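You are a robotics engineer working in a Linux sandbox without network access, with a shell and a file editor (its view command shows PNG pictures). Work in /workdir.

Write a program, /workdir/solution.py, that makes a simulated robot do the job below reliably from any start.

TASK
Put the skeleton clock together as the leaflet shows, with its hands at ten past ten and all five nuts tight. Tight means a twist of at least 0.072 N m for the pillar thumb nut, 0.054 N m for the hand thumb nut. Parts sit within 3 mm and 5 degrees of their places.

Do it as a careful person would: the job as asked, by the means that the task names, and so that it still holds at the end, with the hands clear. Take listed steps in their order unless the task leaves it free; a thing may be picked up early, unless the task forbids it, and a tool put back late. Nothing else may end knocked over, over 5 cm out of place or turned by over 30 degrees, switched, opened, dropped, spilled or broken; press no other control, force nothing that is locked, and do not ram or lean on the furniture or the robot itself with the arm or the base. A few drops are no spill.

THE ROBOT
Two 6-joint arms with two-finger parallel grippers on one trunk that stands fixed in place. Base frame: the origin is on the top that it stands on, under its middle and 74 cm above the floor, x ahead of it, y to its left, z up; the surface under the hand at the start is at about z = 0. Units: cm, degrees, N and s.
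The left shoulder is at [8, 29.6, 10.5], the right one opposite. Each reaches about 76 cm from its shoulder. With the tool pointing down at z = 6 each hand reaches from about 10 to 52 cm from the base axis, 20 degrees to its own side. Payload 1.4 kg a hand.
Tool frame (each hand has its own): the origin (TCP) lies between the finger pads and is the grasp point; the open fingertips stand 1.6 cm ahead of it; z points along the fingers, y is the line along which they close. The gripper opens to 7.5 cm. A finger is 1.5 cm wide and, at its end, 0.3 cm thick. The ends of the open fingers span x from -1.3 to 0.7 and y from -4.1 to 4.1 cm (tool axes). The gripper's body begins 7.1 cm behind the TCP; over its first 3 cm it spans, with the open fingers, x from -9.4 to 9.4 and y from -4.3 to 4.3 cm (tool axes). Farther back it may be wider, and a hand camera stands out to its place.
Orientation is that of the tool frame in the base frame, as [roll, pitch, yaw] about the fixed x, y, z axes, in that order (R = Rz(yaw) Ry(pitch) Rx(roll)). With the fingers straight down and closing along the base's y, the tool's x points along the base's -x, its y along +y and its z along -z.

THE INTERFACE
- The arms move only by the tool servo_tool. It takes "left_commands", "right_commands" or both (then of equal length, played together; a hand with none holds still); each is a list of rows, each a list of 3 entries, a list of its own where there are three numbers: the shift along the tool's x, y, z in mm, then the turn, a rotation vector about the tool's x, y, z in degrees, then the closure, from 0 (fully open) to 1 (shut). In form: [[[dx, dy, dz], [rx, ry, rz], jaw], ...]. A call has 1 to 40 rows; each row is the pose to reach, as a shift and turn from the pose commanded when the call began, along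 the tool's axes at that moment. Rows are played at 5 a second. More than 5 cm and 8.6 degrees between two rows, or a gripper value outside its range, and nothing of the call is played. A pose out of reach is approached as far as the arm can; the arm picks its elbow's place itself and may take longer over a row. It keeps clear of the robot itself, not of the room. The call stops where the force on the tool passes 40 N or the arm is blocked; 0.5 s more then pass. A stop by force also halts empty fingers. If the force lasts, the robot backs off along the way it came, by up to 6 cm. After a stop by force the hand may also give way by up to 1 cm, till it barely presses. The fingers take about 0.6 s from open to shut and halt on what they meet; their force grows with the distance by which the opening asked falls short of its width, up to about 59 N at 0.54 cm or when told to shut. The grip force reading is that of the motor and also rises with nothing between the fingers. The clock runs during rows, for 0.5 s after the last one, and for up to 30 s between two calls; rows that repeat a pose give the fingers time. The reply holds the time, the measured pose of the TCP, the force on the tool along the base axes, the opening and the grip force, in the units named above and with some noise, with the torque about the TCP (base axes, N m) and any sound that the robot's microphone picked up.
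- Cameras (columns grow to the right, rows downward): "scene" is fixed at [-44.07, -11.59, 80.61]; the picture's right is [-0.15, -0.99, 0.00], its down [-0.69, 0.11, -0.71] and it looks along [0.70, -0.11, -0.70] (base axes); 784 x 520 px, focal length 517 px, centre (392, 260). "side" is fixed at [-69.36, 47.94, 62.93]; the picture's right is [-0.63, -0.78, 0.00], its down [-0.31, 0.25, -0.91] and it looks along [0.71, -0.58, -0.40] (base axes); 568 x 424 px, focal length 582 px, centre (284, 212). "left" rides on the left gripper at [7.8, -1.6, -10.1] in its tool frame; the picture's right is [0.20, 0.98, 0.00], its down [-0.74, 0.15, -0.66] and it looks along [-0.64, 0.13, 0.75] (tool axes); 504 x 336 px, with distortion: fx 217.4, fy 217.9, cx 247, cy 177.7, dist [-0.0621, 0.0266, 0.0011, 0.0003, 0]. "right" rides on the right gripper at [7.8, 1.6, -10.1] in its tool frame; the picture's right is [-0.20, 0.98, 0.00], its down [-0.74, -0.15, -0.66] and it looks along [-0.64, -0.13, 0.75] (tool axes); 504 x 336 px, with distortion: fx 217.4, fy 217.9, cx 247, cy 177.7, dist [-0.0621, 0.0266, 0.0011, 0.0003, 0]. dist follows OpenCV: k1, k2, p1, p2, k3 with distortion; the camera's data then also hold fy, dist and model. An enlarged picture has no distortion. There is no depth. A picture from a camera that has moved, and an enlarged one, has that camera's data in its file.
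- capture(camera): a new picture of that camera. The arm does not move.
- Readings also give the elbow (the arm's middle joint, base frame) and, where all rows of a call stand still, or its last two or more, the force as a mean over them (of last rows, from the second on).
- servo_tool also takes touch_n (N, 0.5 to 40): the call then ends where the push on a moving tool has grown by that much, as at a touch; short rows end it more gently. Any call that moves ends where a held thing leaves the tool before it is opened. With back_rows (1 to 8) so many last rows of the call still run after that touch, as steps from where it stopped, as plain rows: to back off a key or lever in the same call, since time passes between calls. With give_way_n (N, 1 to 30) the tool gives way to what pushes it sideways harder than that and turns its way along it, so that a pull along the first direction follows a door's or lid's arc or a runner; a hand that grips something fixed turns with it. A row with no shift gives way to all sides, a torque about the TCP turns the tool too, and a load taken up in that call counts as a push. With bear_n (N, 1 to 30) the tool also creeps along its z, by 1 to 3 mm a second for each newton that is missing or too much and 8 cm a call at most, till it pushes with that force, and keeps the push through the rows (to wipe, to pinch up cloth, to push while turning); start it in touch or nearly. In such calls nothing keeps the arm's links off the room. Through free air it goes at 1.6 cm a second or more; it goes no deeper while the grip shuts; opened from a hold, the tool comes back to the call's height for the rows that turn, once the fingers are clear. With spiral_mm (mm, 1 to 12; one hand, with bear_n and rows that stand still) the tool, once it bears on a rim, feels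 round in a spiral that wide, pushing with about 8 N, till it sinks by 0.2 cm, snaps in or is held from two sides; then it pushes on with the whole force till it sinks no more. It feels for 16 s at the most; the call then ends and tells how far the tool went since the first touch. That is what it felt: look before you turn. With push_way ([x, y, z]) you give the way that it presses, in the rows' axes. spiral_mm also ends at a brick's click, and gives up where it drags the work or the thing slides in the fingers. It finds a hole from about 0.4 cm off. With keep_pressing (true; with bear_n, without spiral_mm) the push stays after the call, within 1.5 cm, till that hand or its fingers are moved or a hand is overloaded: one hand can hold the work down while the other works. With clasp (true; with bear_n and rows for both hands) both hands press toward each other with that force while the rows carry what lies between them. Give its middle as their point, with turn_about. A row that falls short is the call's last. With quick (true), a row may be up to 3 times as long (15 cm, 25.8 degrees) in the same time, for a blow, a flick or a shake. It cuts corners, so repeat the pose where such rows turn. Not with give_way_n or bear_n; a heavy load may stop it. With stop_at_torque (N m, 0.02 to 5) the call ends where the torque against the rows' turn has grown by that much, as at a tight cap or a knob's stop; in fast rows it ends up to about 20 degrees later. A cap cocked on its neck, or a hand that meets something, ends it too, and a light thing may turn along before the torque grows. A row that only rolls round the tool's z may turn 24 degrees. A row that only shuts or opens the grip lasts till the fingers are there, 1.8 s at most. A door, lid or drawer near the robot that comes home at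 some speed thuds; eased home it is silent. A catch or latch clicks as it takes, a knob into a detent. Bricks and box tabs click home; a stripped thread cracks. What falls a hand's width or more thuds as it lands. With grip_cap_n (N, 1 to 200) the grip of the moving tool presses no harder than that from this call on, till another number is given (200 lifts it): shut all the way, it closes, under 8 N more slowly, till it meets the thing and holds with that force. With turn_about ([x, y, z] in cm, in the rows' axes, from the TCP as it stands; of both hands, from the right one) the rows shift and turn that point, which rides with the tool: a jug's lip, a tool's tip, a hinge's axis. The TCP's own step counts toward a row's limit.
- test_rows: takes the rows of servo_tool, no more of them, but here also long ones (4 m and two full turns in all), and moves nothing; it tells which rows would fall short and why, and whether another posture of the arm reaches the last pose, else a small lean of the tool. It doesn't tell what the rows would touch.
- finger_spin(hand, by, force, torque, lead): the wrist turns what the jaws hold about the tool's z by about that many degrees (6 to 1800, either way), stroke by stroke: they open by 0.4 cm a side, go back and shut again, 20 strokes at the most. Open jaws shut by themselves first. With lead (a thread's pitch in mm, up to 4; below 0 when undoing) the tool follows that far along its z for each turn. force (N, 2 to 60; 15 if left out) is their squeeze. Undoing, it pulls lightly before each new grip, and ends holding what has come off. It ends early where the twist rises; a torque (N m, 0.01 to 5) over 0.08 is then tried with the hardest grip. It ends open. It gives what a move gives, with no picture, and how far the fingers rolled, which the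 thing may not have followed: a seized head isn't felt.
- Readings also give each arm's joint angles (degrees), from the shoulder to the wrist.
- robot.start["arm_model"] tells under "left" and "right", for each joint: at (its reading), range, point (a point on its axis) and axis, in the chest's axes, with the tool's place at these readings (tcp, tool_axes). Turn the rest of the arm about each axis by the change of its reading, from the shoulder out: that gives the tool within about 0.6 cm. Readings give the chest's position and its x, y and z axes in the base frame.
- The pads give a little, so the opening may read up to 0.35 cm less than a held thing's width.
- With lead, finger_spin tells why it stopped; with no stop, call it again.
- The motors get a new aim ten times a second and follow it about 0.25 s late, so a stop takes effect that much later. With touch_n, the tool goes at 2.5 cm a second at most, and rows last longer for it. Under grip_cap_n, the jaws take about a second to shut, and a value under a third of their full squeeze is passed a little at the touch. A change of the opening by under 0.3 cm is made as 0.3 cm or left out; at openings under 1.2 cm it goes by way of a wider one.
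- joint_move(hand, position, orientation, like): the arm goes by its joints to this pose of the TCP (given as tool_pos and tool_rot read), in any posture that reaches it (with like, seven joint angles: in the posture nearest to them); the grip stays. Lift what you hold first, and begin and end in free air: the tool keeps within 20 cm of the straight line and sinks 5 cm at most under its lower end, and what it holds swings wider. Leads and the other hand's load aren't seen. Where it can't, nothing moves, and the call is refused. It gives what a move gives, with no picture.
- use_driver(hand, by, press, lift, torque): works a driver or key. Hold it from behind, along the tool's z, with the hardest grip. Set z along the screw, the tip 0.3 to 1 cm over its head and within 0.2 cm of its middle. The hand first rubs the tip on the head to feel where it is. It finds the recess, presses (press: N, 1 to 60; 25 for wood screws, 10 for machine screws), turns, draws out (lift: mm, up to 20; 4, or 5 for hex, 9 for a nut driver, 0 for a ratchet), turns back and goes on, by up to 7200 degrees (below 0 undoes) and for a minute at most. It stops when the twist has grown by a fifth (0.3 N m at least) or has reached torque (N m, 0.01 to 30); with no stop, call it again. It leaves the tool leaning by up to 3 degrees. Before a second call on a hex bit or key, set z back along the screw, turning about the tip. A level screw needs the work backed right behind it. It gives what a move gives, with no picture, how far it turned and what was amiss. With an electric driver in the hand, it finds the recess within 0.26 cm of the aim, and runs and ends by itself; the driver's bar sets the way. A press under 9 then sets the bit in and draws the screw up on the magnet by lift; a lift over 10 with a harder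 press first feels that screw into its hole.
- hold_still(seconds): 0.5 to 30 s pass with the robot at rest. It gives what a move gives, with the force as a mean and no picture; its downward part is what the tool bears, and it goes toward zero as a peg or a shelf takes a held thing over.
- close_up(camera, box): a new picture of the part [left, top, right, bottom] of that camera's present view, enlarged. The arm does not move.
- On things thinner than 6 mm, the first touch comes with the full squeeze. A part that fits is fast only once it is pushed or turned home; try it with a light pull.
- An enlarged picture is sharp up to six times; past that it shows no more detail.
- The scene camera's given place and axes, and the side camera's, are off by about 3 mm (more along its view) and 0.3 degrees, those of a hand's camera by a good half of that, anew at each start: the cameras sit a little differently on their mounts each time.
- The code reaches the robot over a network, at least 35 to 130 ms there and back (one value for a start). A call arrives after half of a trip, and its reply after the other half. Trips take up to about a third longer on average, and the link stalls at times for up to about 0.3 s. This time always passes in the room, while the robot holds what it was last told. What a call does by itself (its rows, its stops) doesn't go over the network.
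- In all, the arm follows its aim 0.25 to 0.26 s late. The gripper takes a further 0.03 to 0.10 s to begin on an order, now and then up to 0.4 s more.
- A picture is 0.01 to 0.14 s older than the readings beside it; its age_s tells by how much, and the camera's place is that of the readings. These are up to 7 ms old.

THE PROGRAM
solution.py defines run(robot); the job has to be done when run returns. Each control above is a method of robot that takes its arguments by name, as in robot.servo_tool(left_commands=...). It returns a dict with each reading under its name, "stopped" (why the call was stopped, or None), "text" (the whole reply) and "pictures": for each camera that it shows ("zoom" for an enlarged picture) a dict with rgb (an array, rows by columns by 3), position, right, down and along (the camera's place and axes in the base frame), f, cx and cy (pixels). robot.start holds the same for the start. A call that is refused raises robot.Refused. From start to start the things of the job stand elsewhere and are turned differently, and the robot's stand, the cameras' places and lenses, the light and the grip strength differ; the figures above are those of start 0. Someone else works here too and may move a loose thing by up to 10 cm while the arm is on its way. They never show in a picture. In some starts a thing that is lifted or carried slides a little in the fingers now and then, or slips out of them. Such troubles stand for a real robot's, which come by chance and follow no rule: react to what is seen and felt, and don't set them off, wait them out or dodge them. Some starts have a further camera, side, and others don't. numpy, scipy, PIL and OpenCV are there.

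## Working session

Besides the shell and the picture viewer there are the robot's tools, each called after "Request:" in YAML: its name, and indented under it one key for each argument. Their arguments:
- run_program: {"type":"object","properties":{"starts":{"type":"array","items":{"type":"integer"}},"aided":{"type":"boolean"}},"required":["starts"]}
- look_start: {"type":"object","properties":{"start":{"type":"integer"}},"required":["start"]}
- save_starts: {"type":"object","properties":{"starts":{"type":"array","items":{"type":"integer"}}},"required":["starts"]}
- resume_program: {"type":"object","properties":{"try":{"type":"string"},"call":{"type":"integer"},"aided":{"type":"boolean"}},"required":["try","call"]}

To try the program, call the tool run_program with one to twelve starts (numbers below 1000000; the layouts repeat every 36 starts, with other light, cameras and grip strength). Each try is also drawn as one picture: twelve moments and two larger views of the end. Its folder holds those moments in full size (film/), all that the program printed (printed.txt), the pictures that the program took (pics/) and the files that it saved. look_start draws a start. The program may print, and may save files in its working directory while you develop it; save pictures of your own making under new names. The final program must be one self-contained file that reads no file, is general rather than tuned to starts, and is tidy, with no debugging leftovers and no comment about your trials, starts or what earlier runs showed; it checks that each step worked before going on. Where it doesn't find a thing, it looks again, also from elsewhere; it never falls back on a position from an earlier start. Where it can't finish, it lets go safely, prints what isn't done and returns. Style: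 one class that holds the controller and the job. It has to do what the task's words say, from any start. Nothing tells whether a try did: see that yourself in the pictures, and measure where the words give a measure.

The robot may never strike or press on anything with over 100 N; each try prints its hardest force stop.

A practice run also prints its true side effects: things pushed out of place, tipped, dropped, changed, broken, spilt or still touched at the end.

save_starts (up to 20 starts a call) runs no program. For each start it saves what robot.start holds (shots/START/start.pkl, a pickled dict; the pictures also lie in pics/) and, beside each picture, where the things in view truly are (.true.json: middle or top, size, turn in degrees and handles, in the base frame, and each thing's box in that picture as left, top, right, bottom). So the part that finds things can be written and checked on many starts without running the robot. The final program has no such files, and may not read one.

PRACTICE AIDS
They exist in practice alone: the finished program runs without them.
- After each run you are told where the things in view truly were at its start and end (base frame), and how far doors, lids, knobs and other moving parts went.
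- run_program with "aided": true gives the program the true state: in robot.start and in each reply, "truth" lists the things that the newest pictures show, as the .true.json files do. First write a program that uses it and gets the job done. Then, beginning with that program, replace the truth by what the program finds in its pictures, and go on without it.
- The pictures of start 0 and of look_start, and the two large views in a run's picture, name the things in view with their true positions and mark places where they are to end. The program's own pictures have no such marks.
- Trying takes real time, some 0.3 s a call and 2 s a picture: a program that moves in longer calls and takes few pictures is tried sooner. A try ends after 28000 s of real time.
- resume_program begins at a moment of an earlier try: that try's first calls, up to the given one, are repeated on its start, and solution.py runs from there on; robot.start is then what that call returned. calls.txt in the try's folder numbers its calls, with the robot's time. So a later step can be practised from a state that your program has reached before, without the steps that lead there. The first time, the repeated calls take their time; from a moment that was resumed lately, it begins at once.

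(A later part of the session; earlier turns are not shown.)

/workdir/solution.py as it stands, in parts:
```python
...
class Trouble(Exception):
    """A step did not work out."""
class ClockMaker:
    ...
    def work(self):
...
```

View /workdir/tmp/ends049.png

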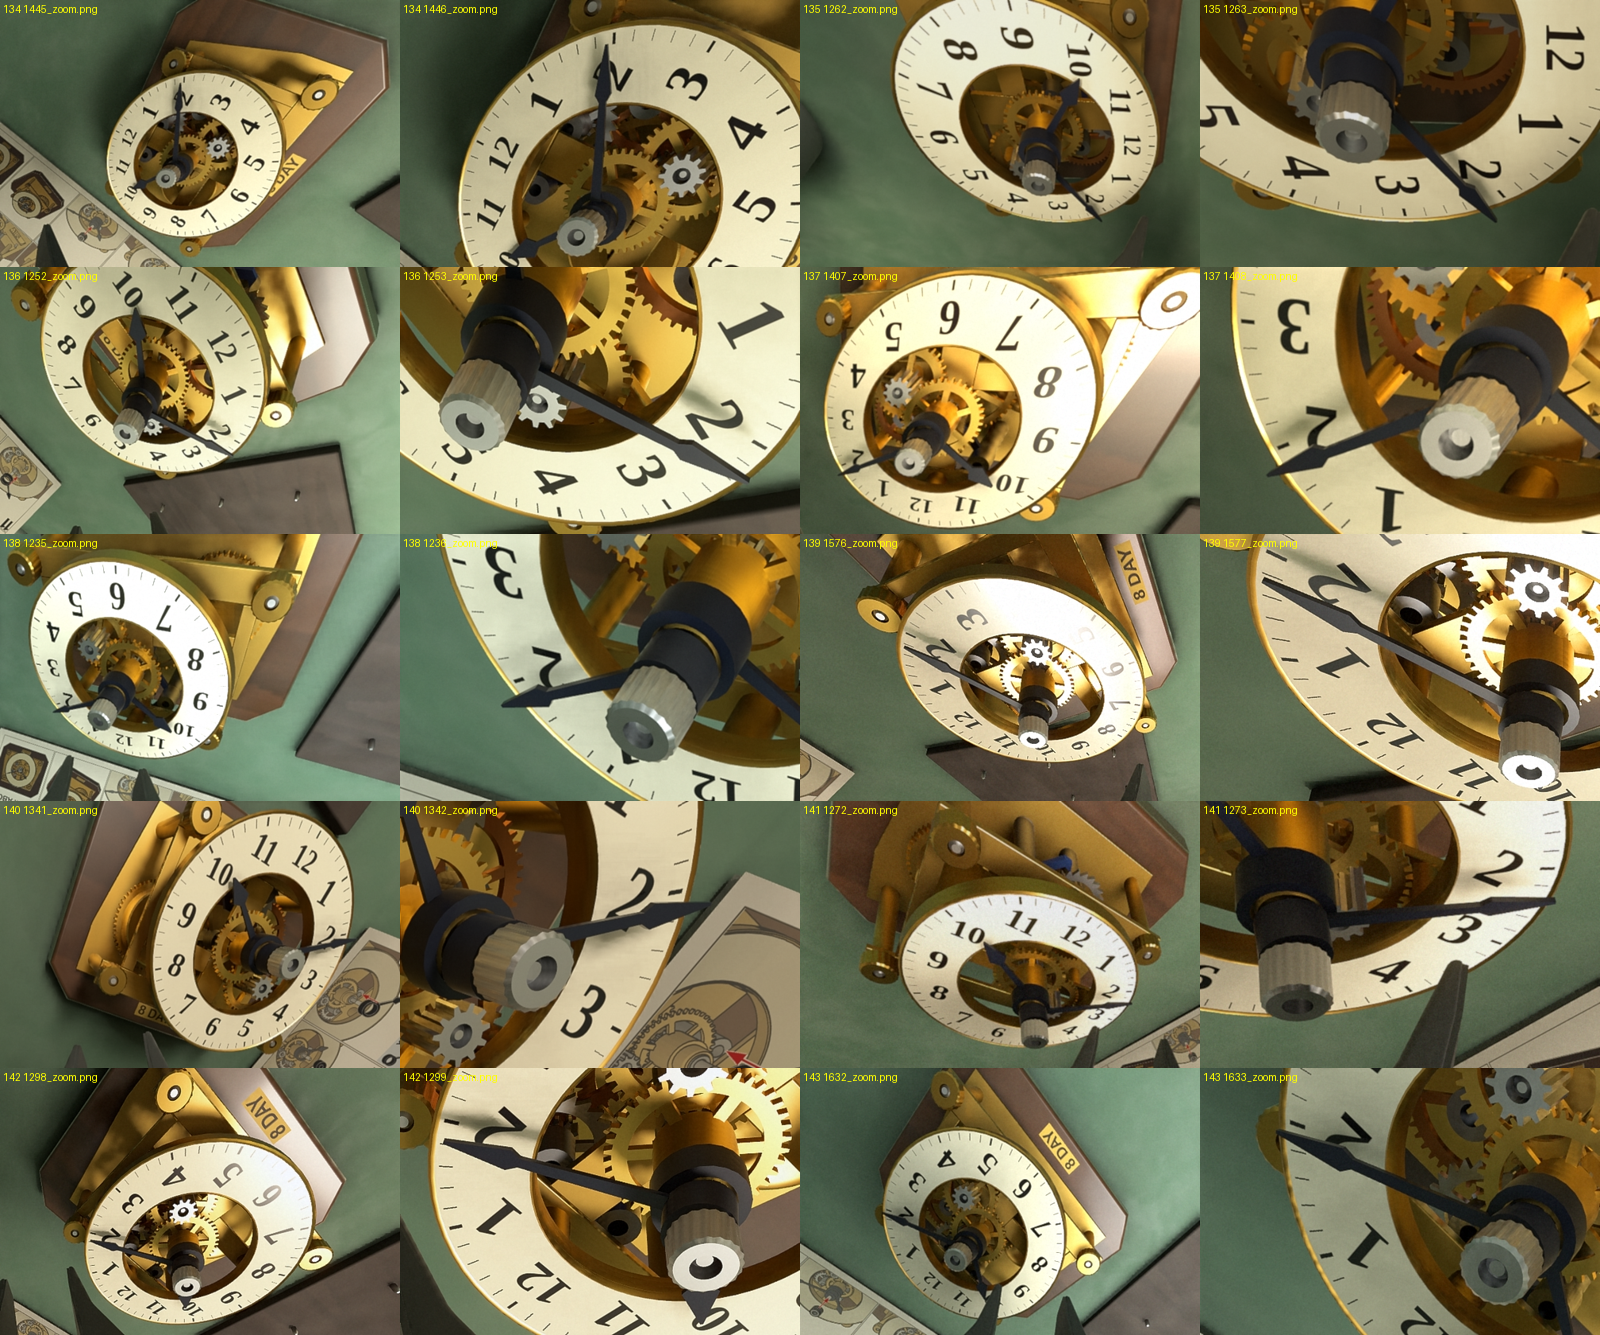

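```bash
cd /workdir; grep -v "see \|passed its" runs/042_start60/log.txt | grep -n -A45 "cannon" | sed -n '/plan\|hold\|fetch/,$p' | tail -70 | cut -c1-250 | head -70; grep -n "KEPT_CLEAR =\|ARM_BASE =" -A2 src/*.py; grep -n "CANNON" src/*.py | head; sed -n '/def holds/,/def place_for/p' src/70_plan.py | head -150
```

```text
1052-   !! 1760 test_rows None | left hand would fall short: row 13, 14, 15, 16, 17, 18, 19 (row 13: the arm would meet the robot's body; short by 1.4 cm and 0.0 degrees; no clear posture reaches the last pose from here)
1053-   !! 1761 test_rows None | left hand would fall short: row 8, 9, 10, 11, 12, 13, 14, 15, 16, 17, 18, 19 (row 8: the arm would meet the robot's body; short by 0.5 cm and 12.0 degrees; no clear posture reaches the last pose from here)
1054-   !! 1762 test_rows None | left hand would fall short: row 13, 14, 15, 16, 17, 18, 19 (row 13: the arm would meet the robot's body; short by 1.6 cm and 1.0 degrees; no clear posture reaches the last pose from here)
1055-   !! 1763 test_rows None | left hand would fall short: row 12, 13, 14, 15, 16, 17, 18, 19 (row 12: the arm would meet the robot's body; short by 0.6 cm and 2.0 degrees; no clear posture reaches the last pose from here)
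1056-   !! 1764 test_rows None | left hand would fall short: row 3, 4, 5, 6, 7, 8, 9, 10, 11, 12, 13, 14, 15, 16, 17, 18, 19 (row 3: the arm would meet the robot's body; short by 0.8 cm and 11.0 degrees; no clear posture reaches the last pose from he
1057-   !! 1765 test_rows None | left hand would fall short: row 8, 9, 10, 11, 12, 13, 14, 15, 16, 17, 18, 19 (row 8: the arm would meet the robot's body; short by 0.2 cm and 6.0 degrees; no clear posture reaches the last pose from here)
1058-   !! 1766 test_rows None | left hand would fall short: row 13, 14, 15, 16, 17, 18, 19 (row 13: the arm would meet the robot's body; short by 1.6 cm and 0.0 degrees; no clear posture reaches the last pose from here)
1059-   !! 1767 test_rows None | left hand would fall short: row 7, 8, 9, 10, 11, 12, 13, 14, 15, 16, 17, 18, 19 (row 7: the arm would meet the robot's body; short by 0.3 cm and 5.0 degrees; no clear posture reaches the last pose from here)
1060-   !! 1768 test_rows None | left hand would fall short: row 13, 14, 15, 16, 17, 18, 19 (row 13: the arm would meet the robot's body; short by 1.7 cm and 3.0 degrees; no clear posture reaches the last pose from here)
1061-   !! 1769 test_rows None | left hand would fall short: row 7, 8, 9, 10, 11, 12, 13, 14, 15, 16, 17, 18, 19 (row 7: the arm would meet the robot's body; short by 0.7 cm and 16.0 degrees; no clear posture reaches the last pose from here)
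1062-   !! 1770 test_rows None | left hand would fall short: row 2, 3, 4, 5, 6, 7, 8, 9, 10, 11, 12, 13, 14, 15, 16, 17, 18, 19 (row 2: the arm would meet the robot's body; short by 0.3 cm and 3.0 degrees; no clear posture reaches the last pose from 
1063-   !! 1771 test_rows None | left hand would fall short: row 11, 12, 13, 14, 15, 16, 17, 18, 19 (row 11: the arm would meet the robot's body; short by 0.4 cm and 2.0 degrees; no clear posture reaches the last pose from here)
1064-   !! 1772 test_rows None | left hand would fall short: row 4, 5, 6, 7, 8, 9, 10, 11, 12, 13, 14, 15, 16, 17, 18, 19 (row 4: the arm would meet the robot's body; short by 1.0 cm and 15.0 degrees; no clear posture reaches the last pose from here)
1065-   !! 1773 test_rows None | left hand would fall short: row 3, 4, 5, 6, 7, 8, 9, 10, 11, 12, 13, 14, 15, 16, 17, 18, 19 (row 3: the arm would meet the robot's body; short by 1.6 cm and 20.0 degrees; no clear posture reaches the last pose from he
1066-   !! 1774 test_rows None | left hand would fall short: row 8, 9, 10, 11, 12, 13, 14, 15, 16, 17, 18, 19 (row 8: the arm would meet the robot's body; short by 0.7 cm and 14.0 degrees; no clear posture reaches the last pose from here)
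1067-   !! 1775 test_rows None | left hand would fall short: row 8, 9, 10, 11, 12, 13, 14, 15, 16, 17, 18, 19 (row 8: the arm would meet the robot's body; short by 0.6 cm and 6.0 degrees; no clear posture reaches the last pose from here)
1068-   !! 1776 test_rows None | left hand would fall short: row 12, 13, 14, 15, 16, 17, 18, 19 (row 12: the arm would meet the robot's body; short by 0.4 cm and 3.0 degrees; no clear posture reaches the last pose from here)
1069-   !! 1777 test_rows None | left hand would fall short: row 7, 8, 9, 10, 11, 12, 13, 14, 15, 16, 17, 18, 19 (row 7: the arm would meet the robot's body; short by 0.6 cm and 12.0 degrees; no clear posture reaches the last pose from here)
1070-   !! 1778 test_rows None | left hand would fall short: row 10, 11, 12, 13, 14, 15, 16, 17, 18, 19 (row 10: the arm would meet the robot's body; short by 0.3 cm and 3.0 degrees; no clear posture reaches the last pose from here)
--
1212:[1919 t2335 c301] plan cannon pinion 0.86 left False [15. 24.  0.] 37.5 [ 98.21  22.8   30.2  -15.93  -3.61   4.75] [-63.09  18.49  38.15 -22.16  16.48 -22.55]
1213-   !! 1922 servo_tool None | time: 2358.8 left hand out of reach, approached as far as the arm can: row 7 (row 7: the arm would meet the robot's body; short by 0.3 cm and 1.0 degrees) left joints allow a turn about the tool's z of: [70.0, -70.0]
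1214-[1923 t2360 c302] TROUBLE the arm was stopped on its way down
1215-   !! 1927 test_rows None | left hand would fall short: row 6, 7, 8, 9, 10, 11, 12, 13, 14, 15, 16, 17, 18, 19 (row 6: the arm would meet the robot's body; short by 0.5 cm and 6.0 degrees; no clear posture reaches the last pose from here)
1216-   !! 1928 test_rows None | left hand would fall short: row 6, 7, 8, 9, 10, 11, 12, 13, 14, 15, 16, 17, 18, 19 (row 6: the arm would meet the robot's body; short by 0.5 cm and 8.0 degrees; no clear posture reaches the last pose from here)
1217-   !! 1929 test_rows None | left hand would fall short: row 6, 7, 8, 9, 10, 11, 12, 13, 14, 15, 16, 17, 18, 19 (row 6: the arm would meet the robot's body; short by 0.3 cm and 5.0 degrees; no clear posture reaches the last pose from here)
1218-   !! 1930 test_rows None | left hand would fall short: row 6, 7, 8, 9, 10, 11, 12, 13, 14, 15, 16, 17, 18, 19 (row 6: the arm would meet the robot's body; short by 0.5 cm and 9.0 degrees; no clear posture reaches the last pose from here)
1219-   !! 1931 test_rows None | left hand would fall short: row 6, 7, 8, 9, 10, 11, 12, 13, 14, 15, 16, 17, 18, 19 (row 6: the arm would meet the robot's body; short by 0.4 cm and 8.0 degrees; no clear posture reaches the last pose from here)
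1220-   !! 1932 test_rows None | left hand would fall short: row 6, 7, 8, 9, 10, 11, 12, 13, 14, 15, 16, 17, 18, 19 (row 6: the arm would meet the robot's body; short by 0.2 cm and 4.0 degrees; no clear posture reaches the last pose from here)
1221-   !! 1933 test_rows None | left hand would fall short: row 6, 7, 8, 9, 10, 11, 12, 13, 14, 15, 16, 17, 18, 19 (row 6: the arm would meet the robot's body; short by 0.2 cm and 5.0 degrees; no clear posture reaches the last pose from here)
1222-   !! 1934 test_rows None | left hand would fall short: row 7, 8, 9, 10, 11, 12, 13, 14, 15, 16, 17, 18, 19 (row 7: the arm would meet the robot's body; short by 0.5 cm and 9.0 degrees; no clear posture reaches the last pose from here)
1223-   !! 1935 test_rows None | left hand would fall short: row 7, 8, 9, 10, 11, 12, 13, 14, 15, 16, 17, 18, 19 (row 7: the arm would meet the robot's body; short by 0.3 cm and 8.0 degrees; no clear posture reaches the last pose from here)
1224-   !! 1936 test_rows None | left hand would fall short: row 8, 9, 10, 11, 12, 13, 14, 15, 16, 17, 18, 19 (row 8: the arm would meet the robot's body; short by 0.4 cm and 10.0 degrees; no clear posture reaches the last pose from here)
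1225-   !! 1937 test_rows None | left hand would fall short: row 8, 9, 10, 11, 12, 13, 14, 15, 16, 17, 18, 19 (row 8: the arm would meet the robot's body; short by 0.4 cm and 9.0 degrees; no clear posture reaches the last pose from here)
1226-   !! 1938 test_rows None | left hand would fall short: row 5, 6, 7, 8, 9, 10, 11, 12, 13, 14, 15, 16, 17, 18, 19 (row 5: the arm would meet the robot's body; short by 0.4 cm and 6.0 degrees; no clear posture reaches the last pose from here)
1227-   !! 1939 test_rows None | left hand would fall short: row 8, 9, 10, 11, 12, 13, 14, 15, 16, 17, 18, 19 (row 8: the arm would meet the robot's body; short by 0.3 cm and 6.0 degrees; no clear posture reaches the last pose from here)
1228-   !! 1940 test_rows None | left hand would fall short: row 5, 6, 7, 8, 9, 10, 11, 12, 13, 14, 15, 16, 17, 18, 19 (row 5: the arm would meet the robot's body; short by 0.4 cm and 5.0 degrees; no clear posture reaches the last pose from here)
1229-   !! 1941 test_rows None | left hand would fall short: row 5, 6, 7, 8, 9, 10, 11, 12, 13, 14, 15, 16, 17, 18, 19 (row 5: the arm would meet the robot's body; short by 0.2 cm and 4.0 degrees; no clear posture reaches the last pose from here)
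1230-   !! 1942 test_rows None | left hand would fall short: row 5, 6, 7, 8, 9, 10, 11, 12, 13, 14, 15, 16, 17, 18, 19 (row 5: the arm would meet the robot's body; short by 0.3 cm and 6.0 degrees; no clear posture reaches the last pose from here)
1231-   !! 1943 test_rows None | left hand would fall short: row 8, 9, 10, 11, 12, 13, 14, 15, 16, 17, 18, 19 (row 8: the arm would meet the robot's body; short by 0.5 cm and 12.0 degrees; no clear posture reaches the last pose from here)
1232-   !! 1944 test_rows None | left hand would fall short: row 5, 6, 7, 8, 9, 10, 11, 12, 13, 14, 15, 16, 17, 18, 19 (row 5: the arm would meet the robot's body; short by 0.3 cm and 6.0 degrees; no clear posture reaches the last pose from here)
1233-   !! 1945 test_rows None | left hand would fall short: row 5, 6, 7, 8, 9, 10, 11, 12, 13, 14, 15, 16, 17, 18, 19 (row 5: the arm would meet the robot's body; short by 0.4 cm and 4.0 degrees; no clear posture reaches the last pose from here)
1234-   !! 1946 test_rows None | left hand would fall short: row 5, 6, 7, 8, 9, 10, 11, 12, 13, 14, 15, 16, 17, 18, 19 (row 5: the arm would meet the robot's body; short by 0.2 cm and 4.0 degrees; no clear posture reaches the last pose from here)
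1235-   !! 1947 test_rows None | left hand would fall short: row 5, 6, 7, 8, 9, 10, 11, 12, 13, 14, 15, 16, 17, 18, 19 (row 5: the arm would meet the robot's body; short by 0.3 cm and 5.0 degrees; no clear posture reaches the last pose from here)
1236-   !! 1948 test_rows None | left hand would fall short: row 5, 6, 7, 8, 9, 10, 11, 12, 13, 14, 15, 16, 17, 18, 19 (row 5: the arm would meet the robot's body; short by 0.4 cm and 6.0 degrees; no clear posture reaches the last pose from here)
1237-   !! 1949 test_rows None | left hand would fall short: row 6, 7, 8, 9, 10, 11, 12, 13, 14, 15, 16, 17, 18, 19 (row 6: the arm would meet the robot's body; short by 0.4 cm and 5.0 degrees; no clear posture reaches the last pose from here)
1238-   !! 1950 test_rows None | left hand would fall short: row 7, 8, 9, 10, 11, 12, 13, 14, 15, 16, 17, 18, 19 (row 7: the arm would meet the robot's body; short by 0.3 cm and 6.0 degrees; no clear posture reaches the last pose from here)
1239-   !! 1951 test_rows None | left hand would fall short: row 5, 6, 7, 8, 9, 10, 11, 12, 13, 14, 15, 16, 17, 18, 19 (row 5: the arm would meet the robot's body; short by 0.4 cm and 5.0 degrees; no clear posture reaches the last pose from here)
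1240-   !! 1952 test_rows None | left hand would fall short: row 9, 10, 11, 12, 13, 14, 15, 16, 17, 18, 19 (row 9: the arm would meet the robot's body; short by 0.2 cm and 5.0 degrees; no clear posture reaches the last pose from here)
1241-   !! 1953 test_rows None | left hand would fall short: row 6, 7, 8, 9, 10, 11, 12, 13, 14, 15, 16, 17, 18, 19 (row 6: the arm would meet the robot's body; short by 0.1 cm and 3.0 degrees; no clear posture reaches the last pose from here)
1242-   !! 1954 test_rows None | left hand would fall short: row 12, 13, 14, 15, 16, 17, 18, 19 (row 12: the arm would meet the robot's body; short by 0.2 cm and 4.0 degrees; no clear posture reaches the last pose from here)
1243-   !! 1955 test_rows None | left hand would fall short: row 5, 6, 7, 8, 9, 10, 11, 12, 13, 14, 15, 16, 17, 18, 19 (row 5: the arm would meet the robot's body; short by 0.2 cm and 7.0 degrees; no clear posture reaches the last pose from here)
1244-   !! 1956 test_rows None | left hand would fall short: row 11, 12, 13, 14, 15, 16, 17, 18, 19 (row 11: the arm would meet the robot's body; short by 0.3 cm and 4.0 degrees; no clear posture reaches the last pose from here)
1245-   !! 1957 test_rows None | left hand would fall short: row 4, 5, 6, 7, 8, 9, 10, 11, 12, 13, 14, 15, 16, 17, 18, 19 (row 4: the arm would meet the robot's body; short by 0.3 cm and 8.0 degrees; no clear posture reaches the last pose from here)
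1246-   !! 1958 test_rows None | left hand would fall short: row 9, 10, 11, 12, 13, 14, 15, 16, 17, 18, 19 (row 9: the arm would meet the robot's body; short by 0.2 cm and 4.0 degrees; no clear posture reaches the last pose from here)
1247-   !! 1959 test_rows None | left hand would fall short: row 6, 7, 8, 9, 10, 11, 12, 13, 14, 15, 16, 17, 18, 19 (row 6: the arm would meet the robot's body; short by 0.1 cm and 4.0 degrees; no clear posture reaches the last pose from here)
1248-   !! 1960 test_rows None | left hand would fall short: row 8, 9, 10, 11, 12, 13, 14, 15, 16, 17, 18, 19 (row 8: the arm would meet the robot's body; short by 0.2 cm and 6.0 degrees; no clear posture reaches the last pose from here)
1249-   !! 1961 test_rows None | left hand would fall short: row 7, 8, 9, 10, 11, 12, 13, 14, 15, 16, 17, 18, 19 (row 7: the arm would meet the robot's body; short by 0.3 cm and 7.0 degrees; no clear posture reaches the last pose from here)
1250-   !! 1962 test_rows None | left hand would fall short: row 9, 10, 11, 12, 13, 14, 15, 16, 17, 18, 19 (row 9: the arm would meet the robot's body; short by 0.2 cm and 4.0 degrees; no clear posture reaches the last pose from here)
1251-   !! 1963 test_rows None | left hand would fall short: row 11, 12, 13, 14, 15, 16, 17, 18, 19 (row 11: the arm would meet the robot's body; short by 0.4 cm and 3.0 degrees; no clear posture reaches the last pose from here)
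1252-   !! 1964 test_rows None | left hand would fall short: row 10, 11, 12, 13, 14, 15, 16, 17, 18, 19 (row 10: the arm would meet the robot's body; short by 0.4 cm and 4.0 degrees; no clear posture reaches the last pose from here)
1253-   !! 1965 test_rows None | left hand would fall short: row 5, 6, 7, 8, 9, 10, 11, 12, 13, 14, 15, 16, 17, 18, 19 (row 5: the arm would meet the robot's body; short by 0.1 cm and 4.0 degrees; no clear posture reaches the last pose from here)
1254-   !! 1966 test_rows None | left hand would fall short: row 5, 6, 7, 8, 9, 10, 11, 12, 13, 14, 15, 16, 17, 18, 19 (row 5: the arm would meet the robot's body; short by 0.2 cm and 5.0 degrees; no clear posture reaches the last pose from here)
1255-   !! 1967 test_rows None | left hand would fall short: row 5, 6, 7, 8, 9, 10, 11, 12, 13, 14, 15, 16, 17, 18, 19 (row 5: the arm would meet the robot's body; short by 0.2 cm and 5.0 degrees; no clear posture reaches the last pose from here)
1256-   !! 1968 test_rows None | left hand would fall short: row 3, 4, 5, 6, 7, 8, 9, 10, 11, 12, 13, 14, 15, 16, 17, 18, 19 (row 3: the arm would meet the robot's body; short by 0.3 cm and 5.0 degrees; no clear posture reaches the last pose from her
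1257-   !! 1969 test_rows None | left hand would fall short: row 7, 8, 9, 10, 11, 12, 13, 14, 15, 16, 17, 18, 19 (row 7: the arm would meet the robot's body; short by 0.3 cm and 6.0 degrees; no clear posture reaches the last pose from here)
--
1315:[2026 t2363 c305] plan cannon pinion 0.86 left False [42. 18.  0.] 7.5 [ 84.24 -30.9   55.18 -28.86  -6.05 -54.8 ] [-21.15  34.47 -10.15 -30.99  -2.89 -24.46]
1316-   !! 2029 servo_tool None | time: 2379.8 left hand out of reach, approached as far as the arm can: row 7 (row 7: the arm would meet the robot's body; short by 0.4 cm and 2.0 degrees) left joints allow a turn about the tool's z of: [0.0, -30.0]
1317-[2030 t2381 c306] TROUBLE the arm was stopped on its way down
src/30_shapes.py:105:ARM_BASE = Solid([tube(0, 20, 5.3, "robot", "")], [bar(-4, 4, -10.2, 10.2, 0, 0.6, "robot", "")])
src/30_shapes.py:106:KEPT_CLEAR = Solid([tube(0, 20, 5.9, "robot", "")], [bar(-5.4, 5.4, -12.2, 12.2, 0, 2.5, "robot", "")])
src/30_shapes.py-107-CAMERA_POST = Balls(np.array([(0, 0, 1.0), (-11, 0, 66), *np.linspace((0, 0, 3), (-16, 0, 54), 20),
src/30_shapes.py-108-                              *np.linspace((-16, 0, 57), (-16, 0, 70), 5)]), np.array([6.5, 6] + [2.8] * 25))
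src/30_shapes.py:79:CANNON = Solid([tube(0, 0.4, 0.73, "steel", "TB"), tube(0.4, 2.7, 0.43, "steel", "tbsh", 0.25)])
src/30_shapes.py:158:        Part("cannon pinion", CANNON, (0, 0), bush, [ARBOR_TOP], (0.86, 1.5)),
    def holds(self, part, tipped):
        """Tool poses in the part's frame, by kind of hold and yaw, with a cost for each and the pitch of each kind."""
        sides = [-4.6, 4.6] if part.solid is DIAL else [0.0]
        pitch, side, deep = (a.reshape(-1, 1) for a in np.meshgrid(PITCHES, sides, [1, 0] if tipped else [1]))
        tools = pinch(np.maximum(part.low + 0.15, 0.37 * (pitch > 0.85)), pitch, part.yaws, side, deep)
        return tools, ((pitch - 0.25) / 0.6) ** 2 - deep + np.where(self.leeroom(part, tools, 0.5) > 0, 1, np.inf), pitch

    def tilts(self, part, pitch):
        """How a part in a steep hold leans as it is stood on the table: no more than lets it right itself."""
        foot = np.linalg.norm(part.solid.corners[part.solid.corners[:, 2] < 0.1, :2], axis=1).max()
        most = 0.78 * np.arctan2(min(foot, 0.9), part.low + 0.7)
        tilt = np.clip(pitch - np.clip(pitch, -0.62, 0.77), -most, most)
        return pose(np.multiply.outer(foot * np.abs(np.sin(tilt)), UP), rz(part.yaws) @ ry(tilt) @ rz(-part.yaws))

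    def leeroom(self, part, tools, extra):
        """The gap between the part and the gripper, opened by that much more, at these tool poses in the part's frame."""
        balls = gripper_balls(part.width + extra, (0, 0))
        room = part.solid.distance(carry(tools, balls[:, :3]).reshape(-1, 3)).reshape(*tools.shape[:-2], -1) - balls[:, 3]
        return room.min(-1)

    def rate(self, arm, tools, rises, widths, skip=None):
        """A cost for coming down to each tool pose past these heights; without `skip`, by reach alone."""
        joints = arm.solve(np.stack([shifted(tools, UP * rise) for rise in rises]))
        slack, low = arm.slack(joints).min(0), np.nan_to_num(joints[0])
        cost = (low[..., 4] / 0.9) ** 2 + (low[..., 5] / 1.6) ** 2 + np.maximum(-low[..., 2] - 0.5, 0) * 2 + 2 / np.maximum(slack, 1)
        for other, tried in self.shunned:
            cost += 4 * (other is arm) * (np.abs(low - tried).max(-1) < 0.22)
        good = slack > 1.0
        for width in widths if skip is not None else ():
            centres, radii = arm.balls(joints[0, good], width)
            cost[good] += 3 * np.maximum(1.2 - (centres[..., 2] - radii)[:, radii > 1].min(1), 0) / len(widths)
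            good[good] = (centres[..., 2] - 1.25 * radii).min(1) > -0.1
            if good.any():
                room = self.clearance(arm, joints[:, good].reshape(-1, 6), width, -0.9, skip + self.arms).reshape(len(rises), -1).min(0)
                tight = np.maximum(1 - self.keep_out(arm, joints[:, good].reshape(-1, 6), width), 0).reshape(len(rises), -1).max(0)
                cost[good] += (0.5 / np.maximum(room, 0.1) + 2.5 * tight ** 2) / len(widths)
                good[good] = room > 0.15
        return np.where(good, cost, np.inf)

    def snugness(self, part, up, tools):
        """A cost for how near the open gripper passes the part on its way down to these holds; `up` is in the part's frame."""
        room = np.min([self.leeroom(part, shifted(tools, rise * up), extra)
                       for rise, extra in ((0.45, 2.0), (0.45, 1.2), (1.2, 2.0), (2.2, 2.0))], 0)
        return np.where(room > 0.1, 7 * np.maximum(0.45 - room, 0), np.inf)

    def rate_picks(self, part, tools, asks=150):
        """For each arm, a cost for taking the part with these holds.

        After a failed try, the robot is asked about so many of the holds that come near its own body.
        """
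        sunk, opening = self.sunk(carry(part.at, part.solid.corners)), part.width + 2.0
        at, snug = shifted(part.at, UP * np.clip(sunk, -0.4 * (sunk > -1), 0.8)), self.snugness(part, part.at[2, :3], tools)
        costs = [self.rate(arm, at @ tools, [0, 1.5, 3], [opening], [part]) + snug for arm in self.arms]
        for arm, cost in zip(self.arms, costs):
            if part.balks and np.linalg.norm(arm.tool[:3, 3] - at[:3, 3]) < 22:
                for rank, index in enumerate(sorted(map(tuple, np.argwhere(np.isfinite(cost))), key=cost.item)):
                    tool = at @ tools[index]
                    if self.keep_out(arm, arm.solve(tool[None]), opening) < 2.2:
                        cost[index] += self.objection(arm, tool, opening) if rank < asks else 30
        return costs

    def plan(self, part):
        """The next move for the part, if there is one: arm, hold, and its pose at the seat or where to regrasp it."""
        start, part.width = part.at, part.girth
        tools, cost, pitch = self.holds(part, lean(start) > 40)
        steep = np.select([np.abs(pitch - 0.04) > 0.67, np.abs(pitch - 0.15) > 0.45], [np.inf, 8.0])
        tilts = self.tilts(part, pitch * (lean(start) > 40))
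        seat = self.board.at @ part.seat
        rises = [0.1, *np.linspace(1.0, part.gates[0] + 1.6, 4)]
        picks = [pick + cost + (tools[..., :3, 1] @ start[2, :3] / 0.2) ** 2 for pick in self.rate_picks(part, tools)]
        seats = [self.rate(arm, seat @ tools, rises, [part.width + 0.9, part.width], [part]) + cost + steep for arm in self.arms]

        def join(first, second):
            """Costs by turn of the part between two places, with the best kind of hold and yaw for each."""
            totals = np.array([first + np.roll(second, -turn, 1) for turn in range(len(YAWS))]).reshape(len(YAWS), -1)
            return totals.min(1), totals.argmin(1)

        def move(arm, choices, turn, at):
            hold, tilt = (poses.reshape(-1, 4, 4)[choices[turn]] for poses in (tools, tilts))
            return arm, hold, at @ pose(axes=rz(YAWS[turn])) @ tilt

        def via(spot, skip):
            at, found = pose(spot), []
            there = [self.rate(arm, at @ tilts @ tools, [0, 1.5, 3], [part.width + 2.0], skip) + cost for arm in self.arms]
            onward = np.min([join(put, again)[0] for put, again in zip(seats, there)], 0)
            onward = np.minimum(onward if part.keyed else onward.min(), 40 + np.linalg.norm(spot - seat[:3, 3]) / 2)
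            for arm, pick, put in zip(self.arms, picks, there):
                totals, choices = join(pick, put)
                turn = (totals + onward).argmin()
                found.append(((totals + onward)[turn] + 2, move(arm, choices, turn, at)))
            return min(found, key=lambda o: o[0])

        options = []
        for arm, pick, put in zip(self.arms, picks, seats):
            totals, choices = join(pick, put)
            turn = 0 if part.keyed else totals.argmin()
            options.append((totals[turn], move(arm, choices, turn, seat)))
        if min(o[0] for o in options) > 9 and np.isfinite(picks).any():
            spots = sorted(self.free_spots(part), key=lambda spot: via(spot, None)[0])
            options += [via(spot, [part]) for spot in spots[:8]]
        total, chosen = min(options, key=lambda o: o[0])
        return chosen if np.isfinite(total) else None

    def fetch(self, part):
        """A move that takes an awkwardly placed part by whatever can be pinched and leaves it where it is better to get at."""
        up, picks, options = part.at[2, :3], [], []
        for part.width, tools in any_pinches(part.solid, part.yaws):
            tools = tools[(tools[:, :3, 2] @ up < -0.3) & (self.leeroom(part, tools, 0.3) > 0.03)]
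            if len(tools):
                cost = 6 * (1 + tools[:, :3, 2] @ up) + 2 * (abs(part.width - part.girth) > 0.3)
                cost += (tools[:, :3, 1] @ up / (0.25 if part.width > 0.5 else 1.0)) ** 2
                for arm, pick in zip(self.arms, self.rate_picks(part, tools, 25) + cost):
                    picks += [(pick[i], arm, tools[i], part.width) for i in np.flatnonzero(np.isfinite(pick))]
        part.width = part.girth
        lying = [axes for axes in [part.at[:3, :3], *part.solid.stances(False)] if 40 < lean(axes) < 105][:1] * (lean(part.at) > 40)
        for axes in [np.eye(3), *lying] * bool(picks):
            places = self.placements(part, axes)
            onward = self.prospects(part, places) + 30 * (np.linalg.norm(places[:, :3, 3] - part.at[:3, 3], axis=1) < 4)
            best = onward.argsort()[:150] if lean(axes) > 40 else slice(None)
            for cost, arm, hold, width in sorted(picks, key=lambda pick: pick[0] + 30 * max(axes[2] @ pick[2][:3, 2] + 0.75, 0))[:16]:
                totals = cost + self.rate(arm, places[best] @ hold, [0, 3], [width + 1.0], [part]) + onward[best]
                options.append((totals.min(), width, (arm, hold, places[best][totals.argmin()])))
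        total, part.width, chosen = min(options, key=lambda o: o[0], default=(np.inf, part.girth, None))
        return chosen if np.isfinite(total) else None

    def prospects(self, part, places):
        """A cost for going on with the part from each of these poses, which differ only in place and heading."""
        cost, up = 0.15 * np.linalg.norm(places[:, :3, 3] - self.board.at[:3, 3], axis=1), places[0, 2, :3]
        if lean(places[0]) < 40:
            return cost + 2 * (part.low > 1)
        tools, ease, _ = self.holds(part, True)
        ease = ease + self.snugness(part, up, tools)
        good = (np.abs(tools[..., :3, 1] @ up) < 0.14) & (tools[..., :3, 2] @ up < -0.6) & np.isfinite(ease)
        if not good.any():
            return cost + 60
        onward = [self.rate(arm, places[:, None] @ tools[good], [0, 3], [part.width + 2.0], [part]) + ease[good] for arm in self.arms]
        return cost + 4 + np.min(onward, (0, 2), initial=60)

    def placements(self, part, axes):
        """Poses at free spots of the table in which the part is tipped as these axes say."""
        corners = part.solid.corners @ axes.T
        resting = pose(-axes @ part.solid.middle * [1, 1, 0] - UP * corners[:, 2].min(), axes)
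        return np.array([pose(spot, rz(yaw)) @ resting for spot in self.free_spots(part) for yaw in YAWS])

    def place_for(self, arm):
```

```bash
cd /workdir; sed -n '/def pick/,/def let_go/p' src/80_job.py | head -90; grep -n "plain way down\|short" runs/048_start60/log.txt | head -30 | cut -c1-420; for s in $(seq 134 143); do echo -n "$s: "; cat runs/049_start$s/printed.txt | tr '\n' ' '; grep -c finger_spin runs/049_start$s/calls.txt; done
```

```text
    def pick(self, arm, part, hold):
        """Take the part; False, with the part untouched, if it lies otherwise than the hold was chosen for."""
        planned, arm.opening = part.at, part.width + 2.0
        self.approach(arm, part.at @ hold, 6)
        self.see_part(arm, part, afresh=True)
        change = gap(planned, part.at)
        if np.linalg.norm(change[:3]) > 1.5 or np.linalg.norm(change[3:]) > 0.14:
            return False

        def missed():
            self.see_part(arm, part)
            self.say("miss", gap(arm.tool, part.at @ hold)[:3])
            return gap(arm.tool, part.at @ hold)[:3]

        tall = part.low > 1 and lean(part.at) < 40
        for short in (0.12, 0.25, 0.35) if tall else (-min(0.15 * part.fumbles, 0.4),):
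            for attempt, rise in enumerate((1.4, 0.8, 0.8, 0.8, 0.8)):
                self.stroke(arm, shifted(part.at @ hold, UP * rise))
                miss = missed()
                if attempt and np.hypot(*miss[:2]) < 0.1 + 0.03 * attempt:
                    break
            for step in range(4):
                self.glide(arm, shifted(arm.goal, UP * (miss[2] + (short if step == 0 or not tall else 0.06))), 0.3)
                miss = missed()
                if not -0.7 < miss[2] < -0.16 - 0.06 * tall:
                    break
            if not tall or miss[2] < 0.15:
                break
        if miss[2] < -0.35 or np.hypot(*miss[:2]) > 0.4:
            raise Trouble(f"the fingers do not get to the {part.name}")
        grasp, part.fumbles = inverse(arm.tool) @ part.at, part.fumbles + 1
        if not self.grip(arm, part, 50 if part.solid.radius > 5 else 35):
            self.set_jaws(arm, part.width + 2.0)
            part.sure = False
            raise Trouble(f"the {part.name} was not caught by the fingers")
        axis, due = grasp[:3, 2], inverse(hold)
        grasp[:3, :3] = swing(axis, unit(axis * [1, 0, 1]) * np.hypot(due[0, 2], due[2, 2]) + (0, due[1, 2], 0)) @ grasp[:3, :3]
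        grasp[1, 3] = due[1, 3]
        arm.held, arm.grasp, arm.origin, part.seated, part.likeness = part, grasp, part.at, False, 0.6
        self.lift(arm, 4)
        if not self.see_held(arm):
            raise Trouble(f"the {part.name} is not in the fingers as it should be")
        part.fumbles = 0
        return True

    def let_go(self, arm, rise):
68:   !! 167 servo_tool None | time: 231.9 left hand out of reach, approached as far as the arm can: row 4 (row 4: the arm would meet the robot's body; short by 0.5 cm and 0.0 degrees) left joints allow a turn about the tool's z of: [80.0, 0.0] hardest press of base, trunk or arm so far: 31 N stops so far: 18, the hardest at 45 N
69:   !! 170 servo_tool None | time: 234.4 left hand out of reach, approached as far as the arm can: row 2 (row 2: the arm would meet the robot's body; short by 0.8 cm and 1.0 degrees) left joints allow a turn about the tool's z of: [80.0, 0.0] hardest press of base, trunk or arm so far: 31 N stops so far: 18, the hardest at 45 N
70:   !! 173 servo_tool None | time: 237.1 left hand out of reach, approached as far as the arm can: row 3 (row 3: the arm would meet the robot's body; short by 0.5 cm and 0.0 degrees) left joints allow a turn about the tool's z of: [80.0, 0.0] hardest press of base, trunk or arm so far: 31 N stops so far: 18, the hardest at 45 N
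71:[175 t239 c13] plain way down short [-0.41  0.07 -2.22]
72:   !! 176 servo_tool None | time: 239.7 left hand out of reach, approached as far as the arm can: row 2 (row 2: the arm would meet the robot's body; short by 0.4 cm and 1.0 degrees) left joints allow a turn about the tool's z of: [80.0, 0.0] hardest press of base, trunk or arm so far: 31 N stops so far: 18, the hardest at 45 N
73:[178 t241 c13] plain way down short [-0.4   0.07 -2.21]
74:   !! 179 servo_tool None | time: 242.2 left hand out of reach, approached as far as the arm can: row 2 (row 2: the arm would meet the robot's body; short by 0.4 cm and 1.0 degrees) left joints allow a turn about the tool's z of: [80.0, 0.0] hardest press of base, trunk or arm so far: 31 N stops so far: 18, the hardest at 45 N
75:[181 t244 c13] plain way down short [-0.4   0.07 -2.2 ]
77:   !! 186 test_rows None | left hand would fall short: row 13, 14, 15, 16, 17, 18, 19 (row 13: the arm would meet the robot's body; short by 1.6 cm and 1.0 degrees; no clear posture reaches the last pose from here)
78:   !! 187 test_rows None | left hand would fall short: row 13, 14, 15, 16, 17, 18, 19 (row 13: the arm would meet the robot's body; short by 1.4 cm and 0.0 degrees; no clear posture reaches the last pose from here)
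79:   !! 188 test_rows None | left hand would fall short: row 12, 13, 14, 15, 16, 17, 18, 19 (row 12: the arm would meet the robot's body; short by 0.2 cm and 3.0 degrees; no clear posture reaches the last pose from here)
80:   !! 189 test_rows None | left hand would fall short: row 13, 14, 15, 16, 17, 18, 19 (row 13: the arm would meet the robot's body; short by 1.7 cm and 1.0 degrees; no clear posture reaches the last pose from here)
81:   !! 190 test_rows None | left hand would fall short: row 13, 14, 15, 16, 17, 18, 19 (row 13: the arm would meet the robot's body; short by 1.4 cm and 0.0 degrees; no clear posture reaches the last pose from here)
82:   !! 191 test_rows None | left hand would fall short: row 13, 14, 15, 16, 17, 18, 19 (row 13: the arm would meet the robot's body; short by 1.5 cm and 0.0 degrees; no clear posture reaches the last pose from here)
83:   !! 192 test_rows None | left hand would fall short: row 13, 14, 15, 16, 17, 18, 19 (row 13: the arm would meet the robot's body; short by 1.6 cm and 3.0 degrees; no clear posture reaches the last pose from here)
84:   !! 193 test_rows None | left hand would fall short: row 12, 13, 14, 15, 16, 17, 18, 19 (row 12: the arm would meet the robot's body; short by 0.3 cm and 6.0 degrees; no clear posture reaches the last pose from here)
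85:   !! 194 test_rows None | left hand would fall short: row 13, 14, 15, 16, 17, 18, 19 (row 13: the arm would meet the robot's body; short by 1.7 cm and 1.0 degrees; no clear posture reaches the last pose from here)
86:   !! 195 test_rows None | left hand would fall short: row 13, 14, 15, 16, 17, 18, 19 (row 13: the arm would meet the robot's body; short by 1.0 cm and 0.0 degrees; no clear posture reaches the last pose from here)
87:   !! 196 test_rows None | left hand would fall short: row 13, 14, 15, 16, 17, 18, 19 (row 13: the arm would meet the robot's body; short by 1.6 cm and 2.0 degrees; no clear posture reaches the last pose from here)
88:   !! 197 test_rows None | left hand would fall short: row 13, 14, 15, 16, 17, 18, 19 (row 13: the arm would meet the robot's body; short by 1.6 cm and 1.0 degrees; no clear posture reaches the last pose from here)
89:   !! 198 test_rows None | left hand would fall short: row 13, 14, 15, 16, 17, 18, 19 (row 13: the arm would meet the robot's body; short by 1.1 cm and 0.0 degrees; no clear posture reaches the last pose from here)
90:   !! 199 test_rows None | left hand would fall short: row 12, 13, 14, 15, 16, 17, 18, 19 (row 12: the arm would meet the robot's body; short by 0.3 cm and 5.0 degrees; no clear posture reaches the last pose from here)
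91:   !! 200 test_rows None | left hand would fall short: row 12, 13, 14, 15, 16, 17, 18, 19 (row 12: the arm would meet the robot's body; short by 0.7 cm and 13.0 degrees; no clear posture reaches the last pose from here)
92:   !! 201 test_rows None | left hand would fall short: row 12, 13, 14, 15, 16, 17, 18, 19 (row 12: the arm would meet the robot's body; short by 0.4 cm and 8.0 degrees; no clear posture reaches the last pose from here)
93:   !! 202 test_rows None | left hand would fall short: row 12, 13, 14, 15, 16, 17, 18, 19 (row 12: the arm would meet the robot's body; short by 0.3 cm and 3.0 degrees; no clear posture reaches the last pose from here)
94:   !! 203 test_rows None | left hand would fall short: row 12, 13, 14, 15, 16, 17, 18, 19 (row 12: the arm would meet the robot's body; short by 0.6 cm and 10.0 degrees; no clear posture reaches the last pose from here)
95:   !! 204 test_rows None | left hand would fall short: row 10, 11, 12, 13, 14, 15, 16, 17, 18, 19 (row 10: the arm would meet the robot's body; short by 0.2 cm and 3.0 degrees; no clear posture reaches the last pose from here)
96:   !! 205 test_rows None | left hand would fall short: row 12, 13, 14, 15, 16, 17, 18, 19 (row 12: the arm would meet the robot's body; short by 0.4 cm and 4.0 degrees; no clear posture reaches the last pose from here)
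97:   !! 206 test_rows None | left hand would fall short: row 11, 12, 13, 14, 15, 16, 17, 18, 19 (row 11: the arm would meet the robot's body; short by 0.3 cm and 6.0 degrees; no clear posture reaches the last pose from here)
98:   !! 207 test_rows None | left hand would fall short: row 12, 13, 14, 15, 16, 17, 18, 19 (row 12: the arm would meet the robot's body; short by 0.5 cm and 7.0 degrees; no clear posture reaches the last pose from here)
134: The clock is put together, with its nuts tight. 0
135: The clock is put together, with its nuts tight. 0
136: The clock is put together, with its nuts tight. 0
137: The clock is put together, with its nuts tight. 0
138: The clock is put together, with its nuts tight. 0
139: The clock is put together, with its nuts tight. 0
140: The clock is put together, with its nuts tight. 0
141: The clock is put together, with its nuts tight. 0
142: The clock is put together, with its nuts tight. 0
143: The clock is put together, with its nuts tight. 0
```

```bash
cd /workdir; cp solution.py tmp/solution_final.py; cat >> solution.py <<'E'


class FirstSteps(ClockMaker):
    def fit_part(self, part):
        if part is self.parts[6]:
            raise Trouble("the test ends after the front plate")
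        super().fit_part(part)


def run(robot):
    FirstSteps(robot).work()
E
python3 -m py_compile solution.py && echo ok; awk '$2>780{print; exit}' runs/049_start136/calls.txt
```

```text
ok
488 780.2 s joint_move
```

Request:
run_program:
  starts: [133]
  aided: true

```text
start 133: the program ran to its end; ended at 717 s after 619 calls; force stops 0; side effects: none; picture: runs/051_start133/film.png
truly, at the start (base frame, cm): clock backboard middle [30.4, -7.6, 6.3], turned -1.0 degrees; mainspring barrel middle [42.1, 30.0, 2.0], turned 131.0 degrees; large clock wheel middle [31.8, 35.6, 1.8], turned 162.0 degrees; copper clock wheel middle [46.5, 16.8, 1.9], turned -80.0 degrees; escape wheel middle [34.0, 3.6, 2.2], turned -75.0 degrees; clock anchor middle [14.2, 28.0, 2.2], turned -106.0 degrees; clock front plate middle [24.4, -25.1, 1.2], turned 11.0 degrees; cannon pinion middle [8.1, -3.7, 1.4], turned 4.0 degrees; minute wheel middle [44.8, 1.6, 0.7], turned -146.0 degrees; hour wheel middle [28.8, 26.1, 2.1], turned 8.0 degrees; clock dial middle [15.5, -48.7, 1.3], turned -51.0 degrees; hour hand middle [51.0, -39.4, 0.4], turned -22.0 degrees; minute hand middle [32.1, -55.4, 0.4], turned -171.0 degrees; pillar thumb nut middle [39.1, -19.9, 0.5], turned 45.0 degrees; pillar thumb nut middle [43.7, -17.8, 0.5], turned -148.0 degrees; pillar thumb nut middle [40.1, -36.6, 0.5], turned -109.0 degrees
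truly, at the end (base frame, cm): clock backboard middle [30.4, -7.6, 6.3], turned -1.0 degrees; mainspring barrel middle [27.2, -8.3, 4.0], turned 69.0 degrees; large clock wheel middle [30.5, -7.6, 4.4], turned -16.0 degrees; copper clock wheel middle [33.2, -6.4, 4.5], turned -128.0 degrees; escape wheel middle [31.4, -4.3, 4.8], turned -40.0 degrees; clock anchor middle [29.3, -4.3, 4.8], turned -1.0 degrees; clock front plate middle [30.4, -7.6, 8.3], turned -1.0 degrees; cannon pinion middle [8.1, -3.7, 1.4], turned 4.0 degrees; minute wheel middle [44.8, 1.6, 0.7], turned -146.0 degrees; hour wheel middle [28.8, 26.1, 2.1], turned 8.0 degrees; clock dial middle [15.5, -48.7, 1.3], turned -51.0 degrees; minute hand middle [32.1, -55.4, 0.4], turned -171.0 degrees; pillar thumb nut middle [39.1, -19.9, 0.5], turned 45.0 degrees; pillar thumb nut middle [43.7, -17.8, 0.5], turned -148.0 degrees; tuning dial middle [28.8, 59.5, 1.3], turned -90.0 degrees; terminal thumb nut middle [38.3, 59.0, 0.6], turned -90.0 degrees
Stopped: the test ends after the front plate.
Not done: pillar nut 1, pillar nut 2, pillar nut 3, pillar nut 4, minute wheel, cannon pinion, hour wheel, dial, hour hand, minute hand, hand nut.
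```

```bash
cd /workdir; cp tmp/solution_final.py solution.py; python3 -m py_compile solution.py && echo compiled; grep -c "FirstSteps\|truth\|pickle\|open(" solution.py; diff tmp/solution_049.py solution.py | grep -c '^[<>]'; tail -4 solution.py
```

```text
compiled
0
9


def run(robot):
    ClockMaker(robot).work()
```

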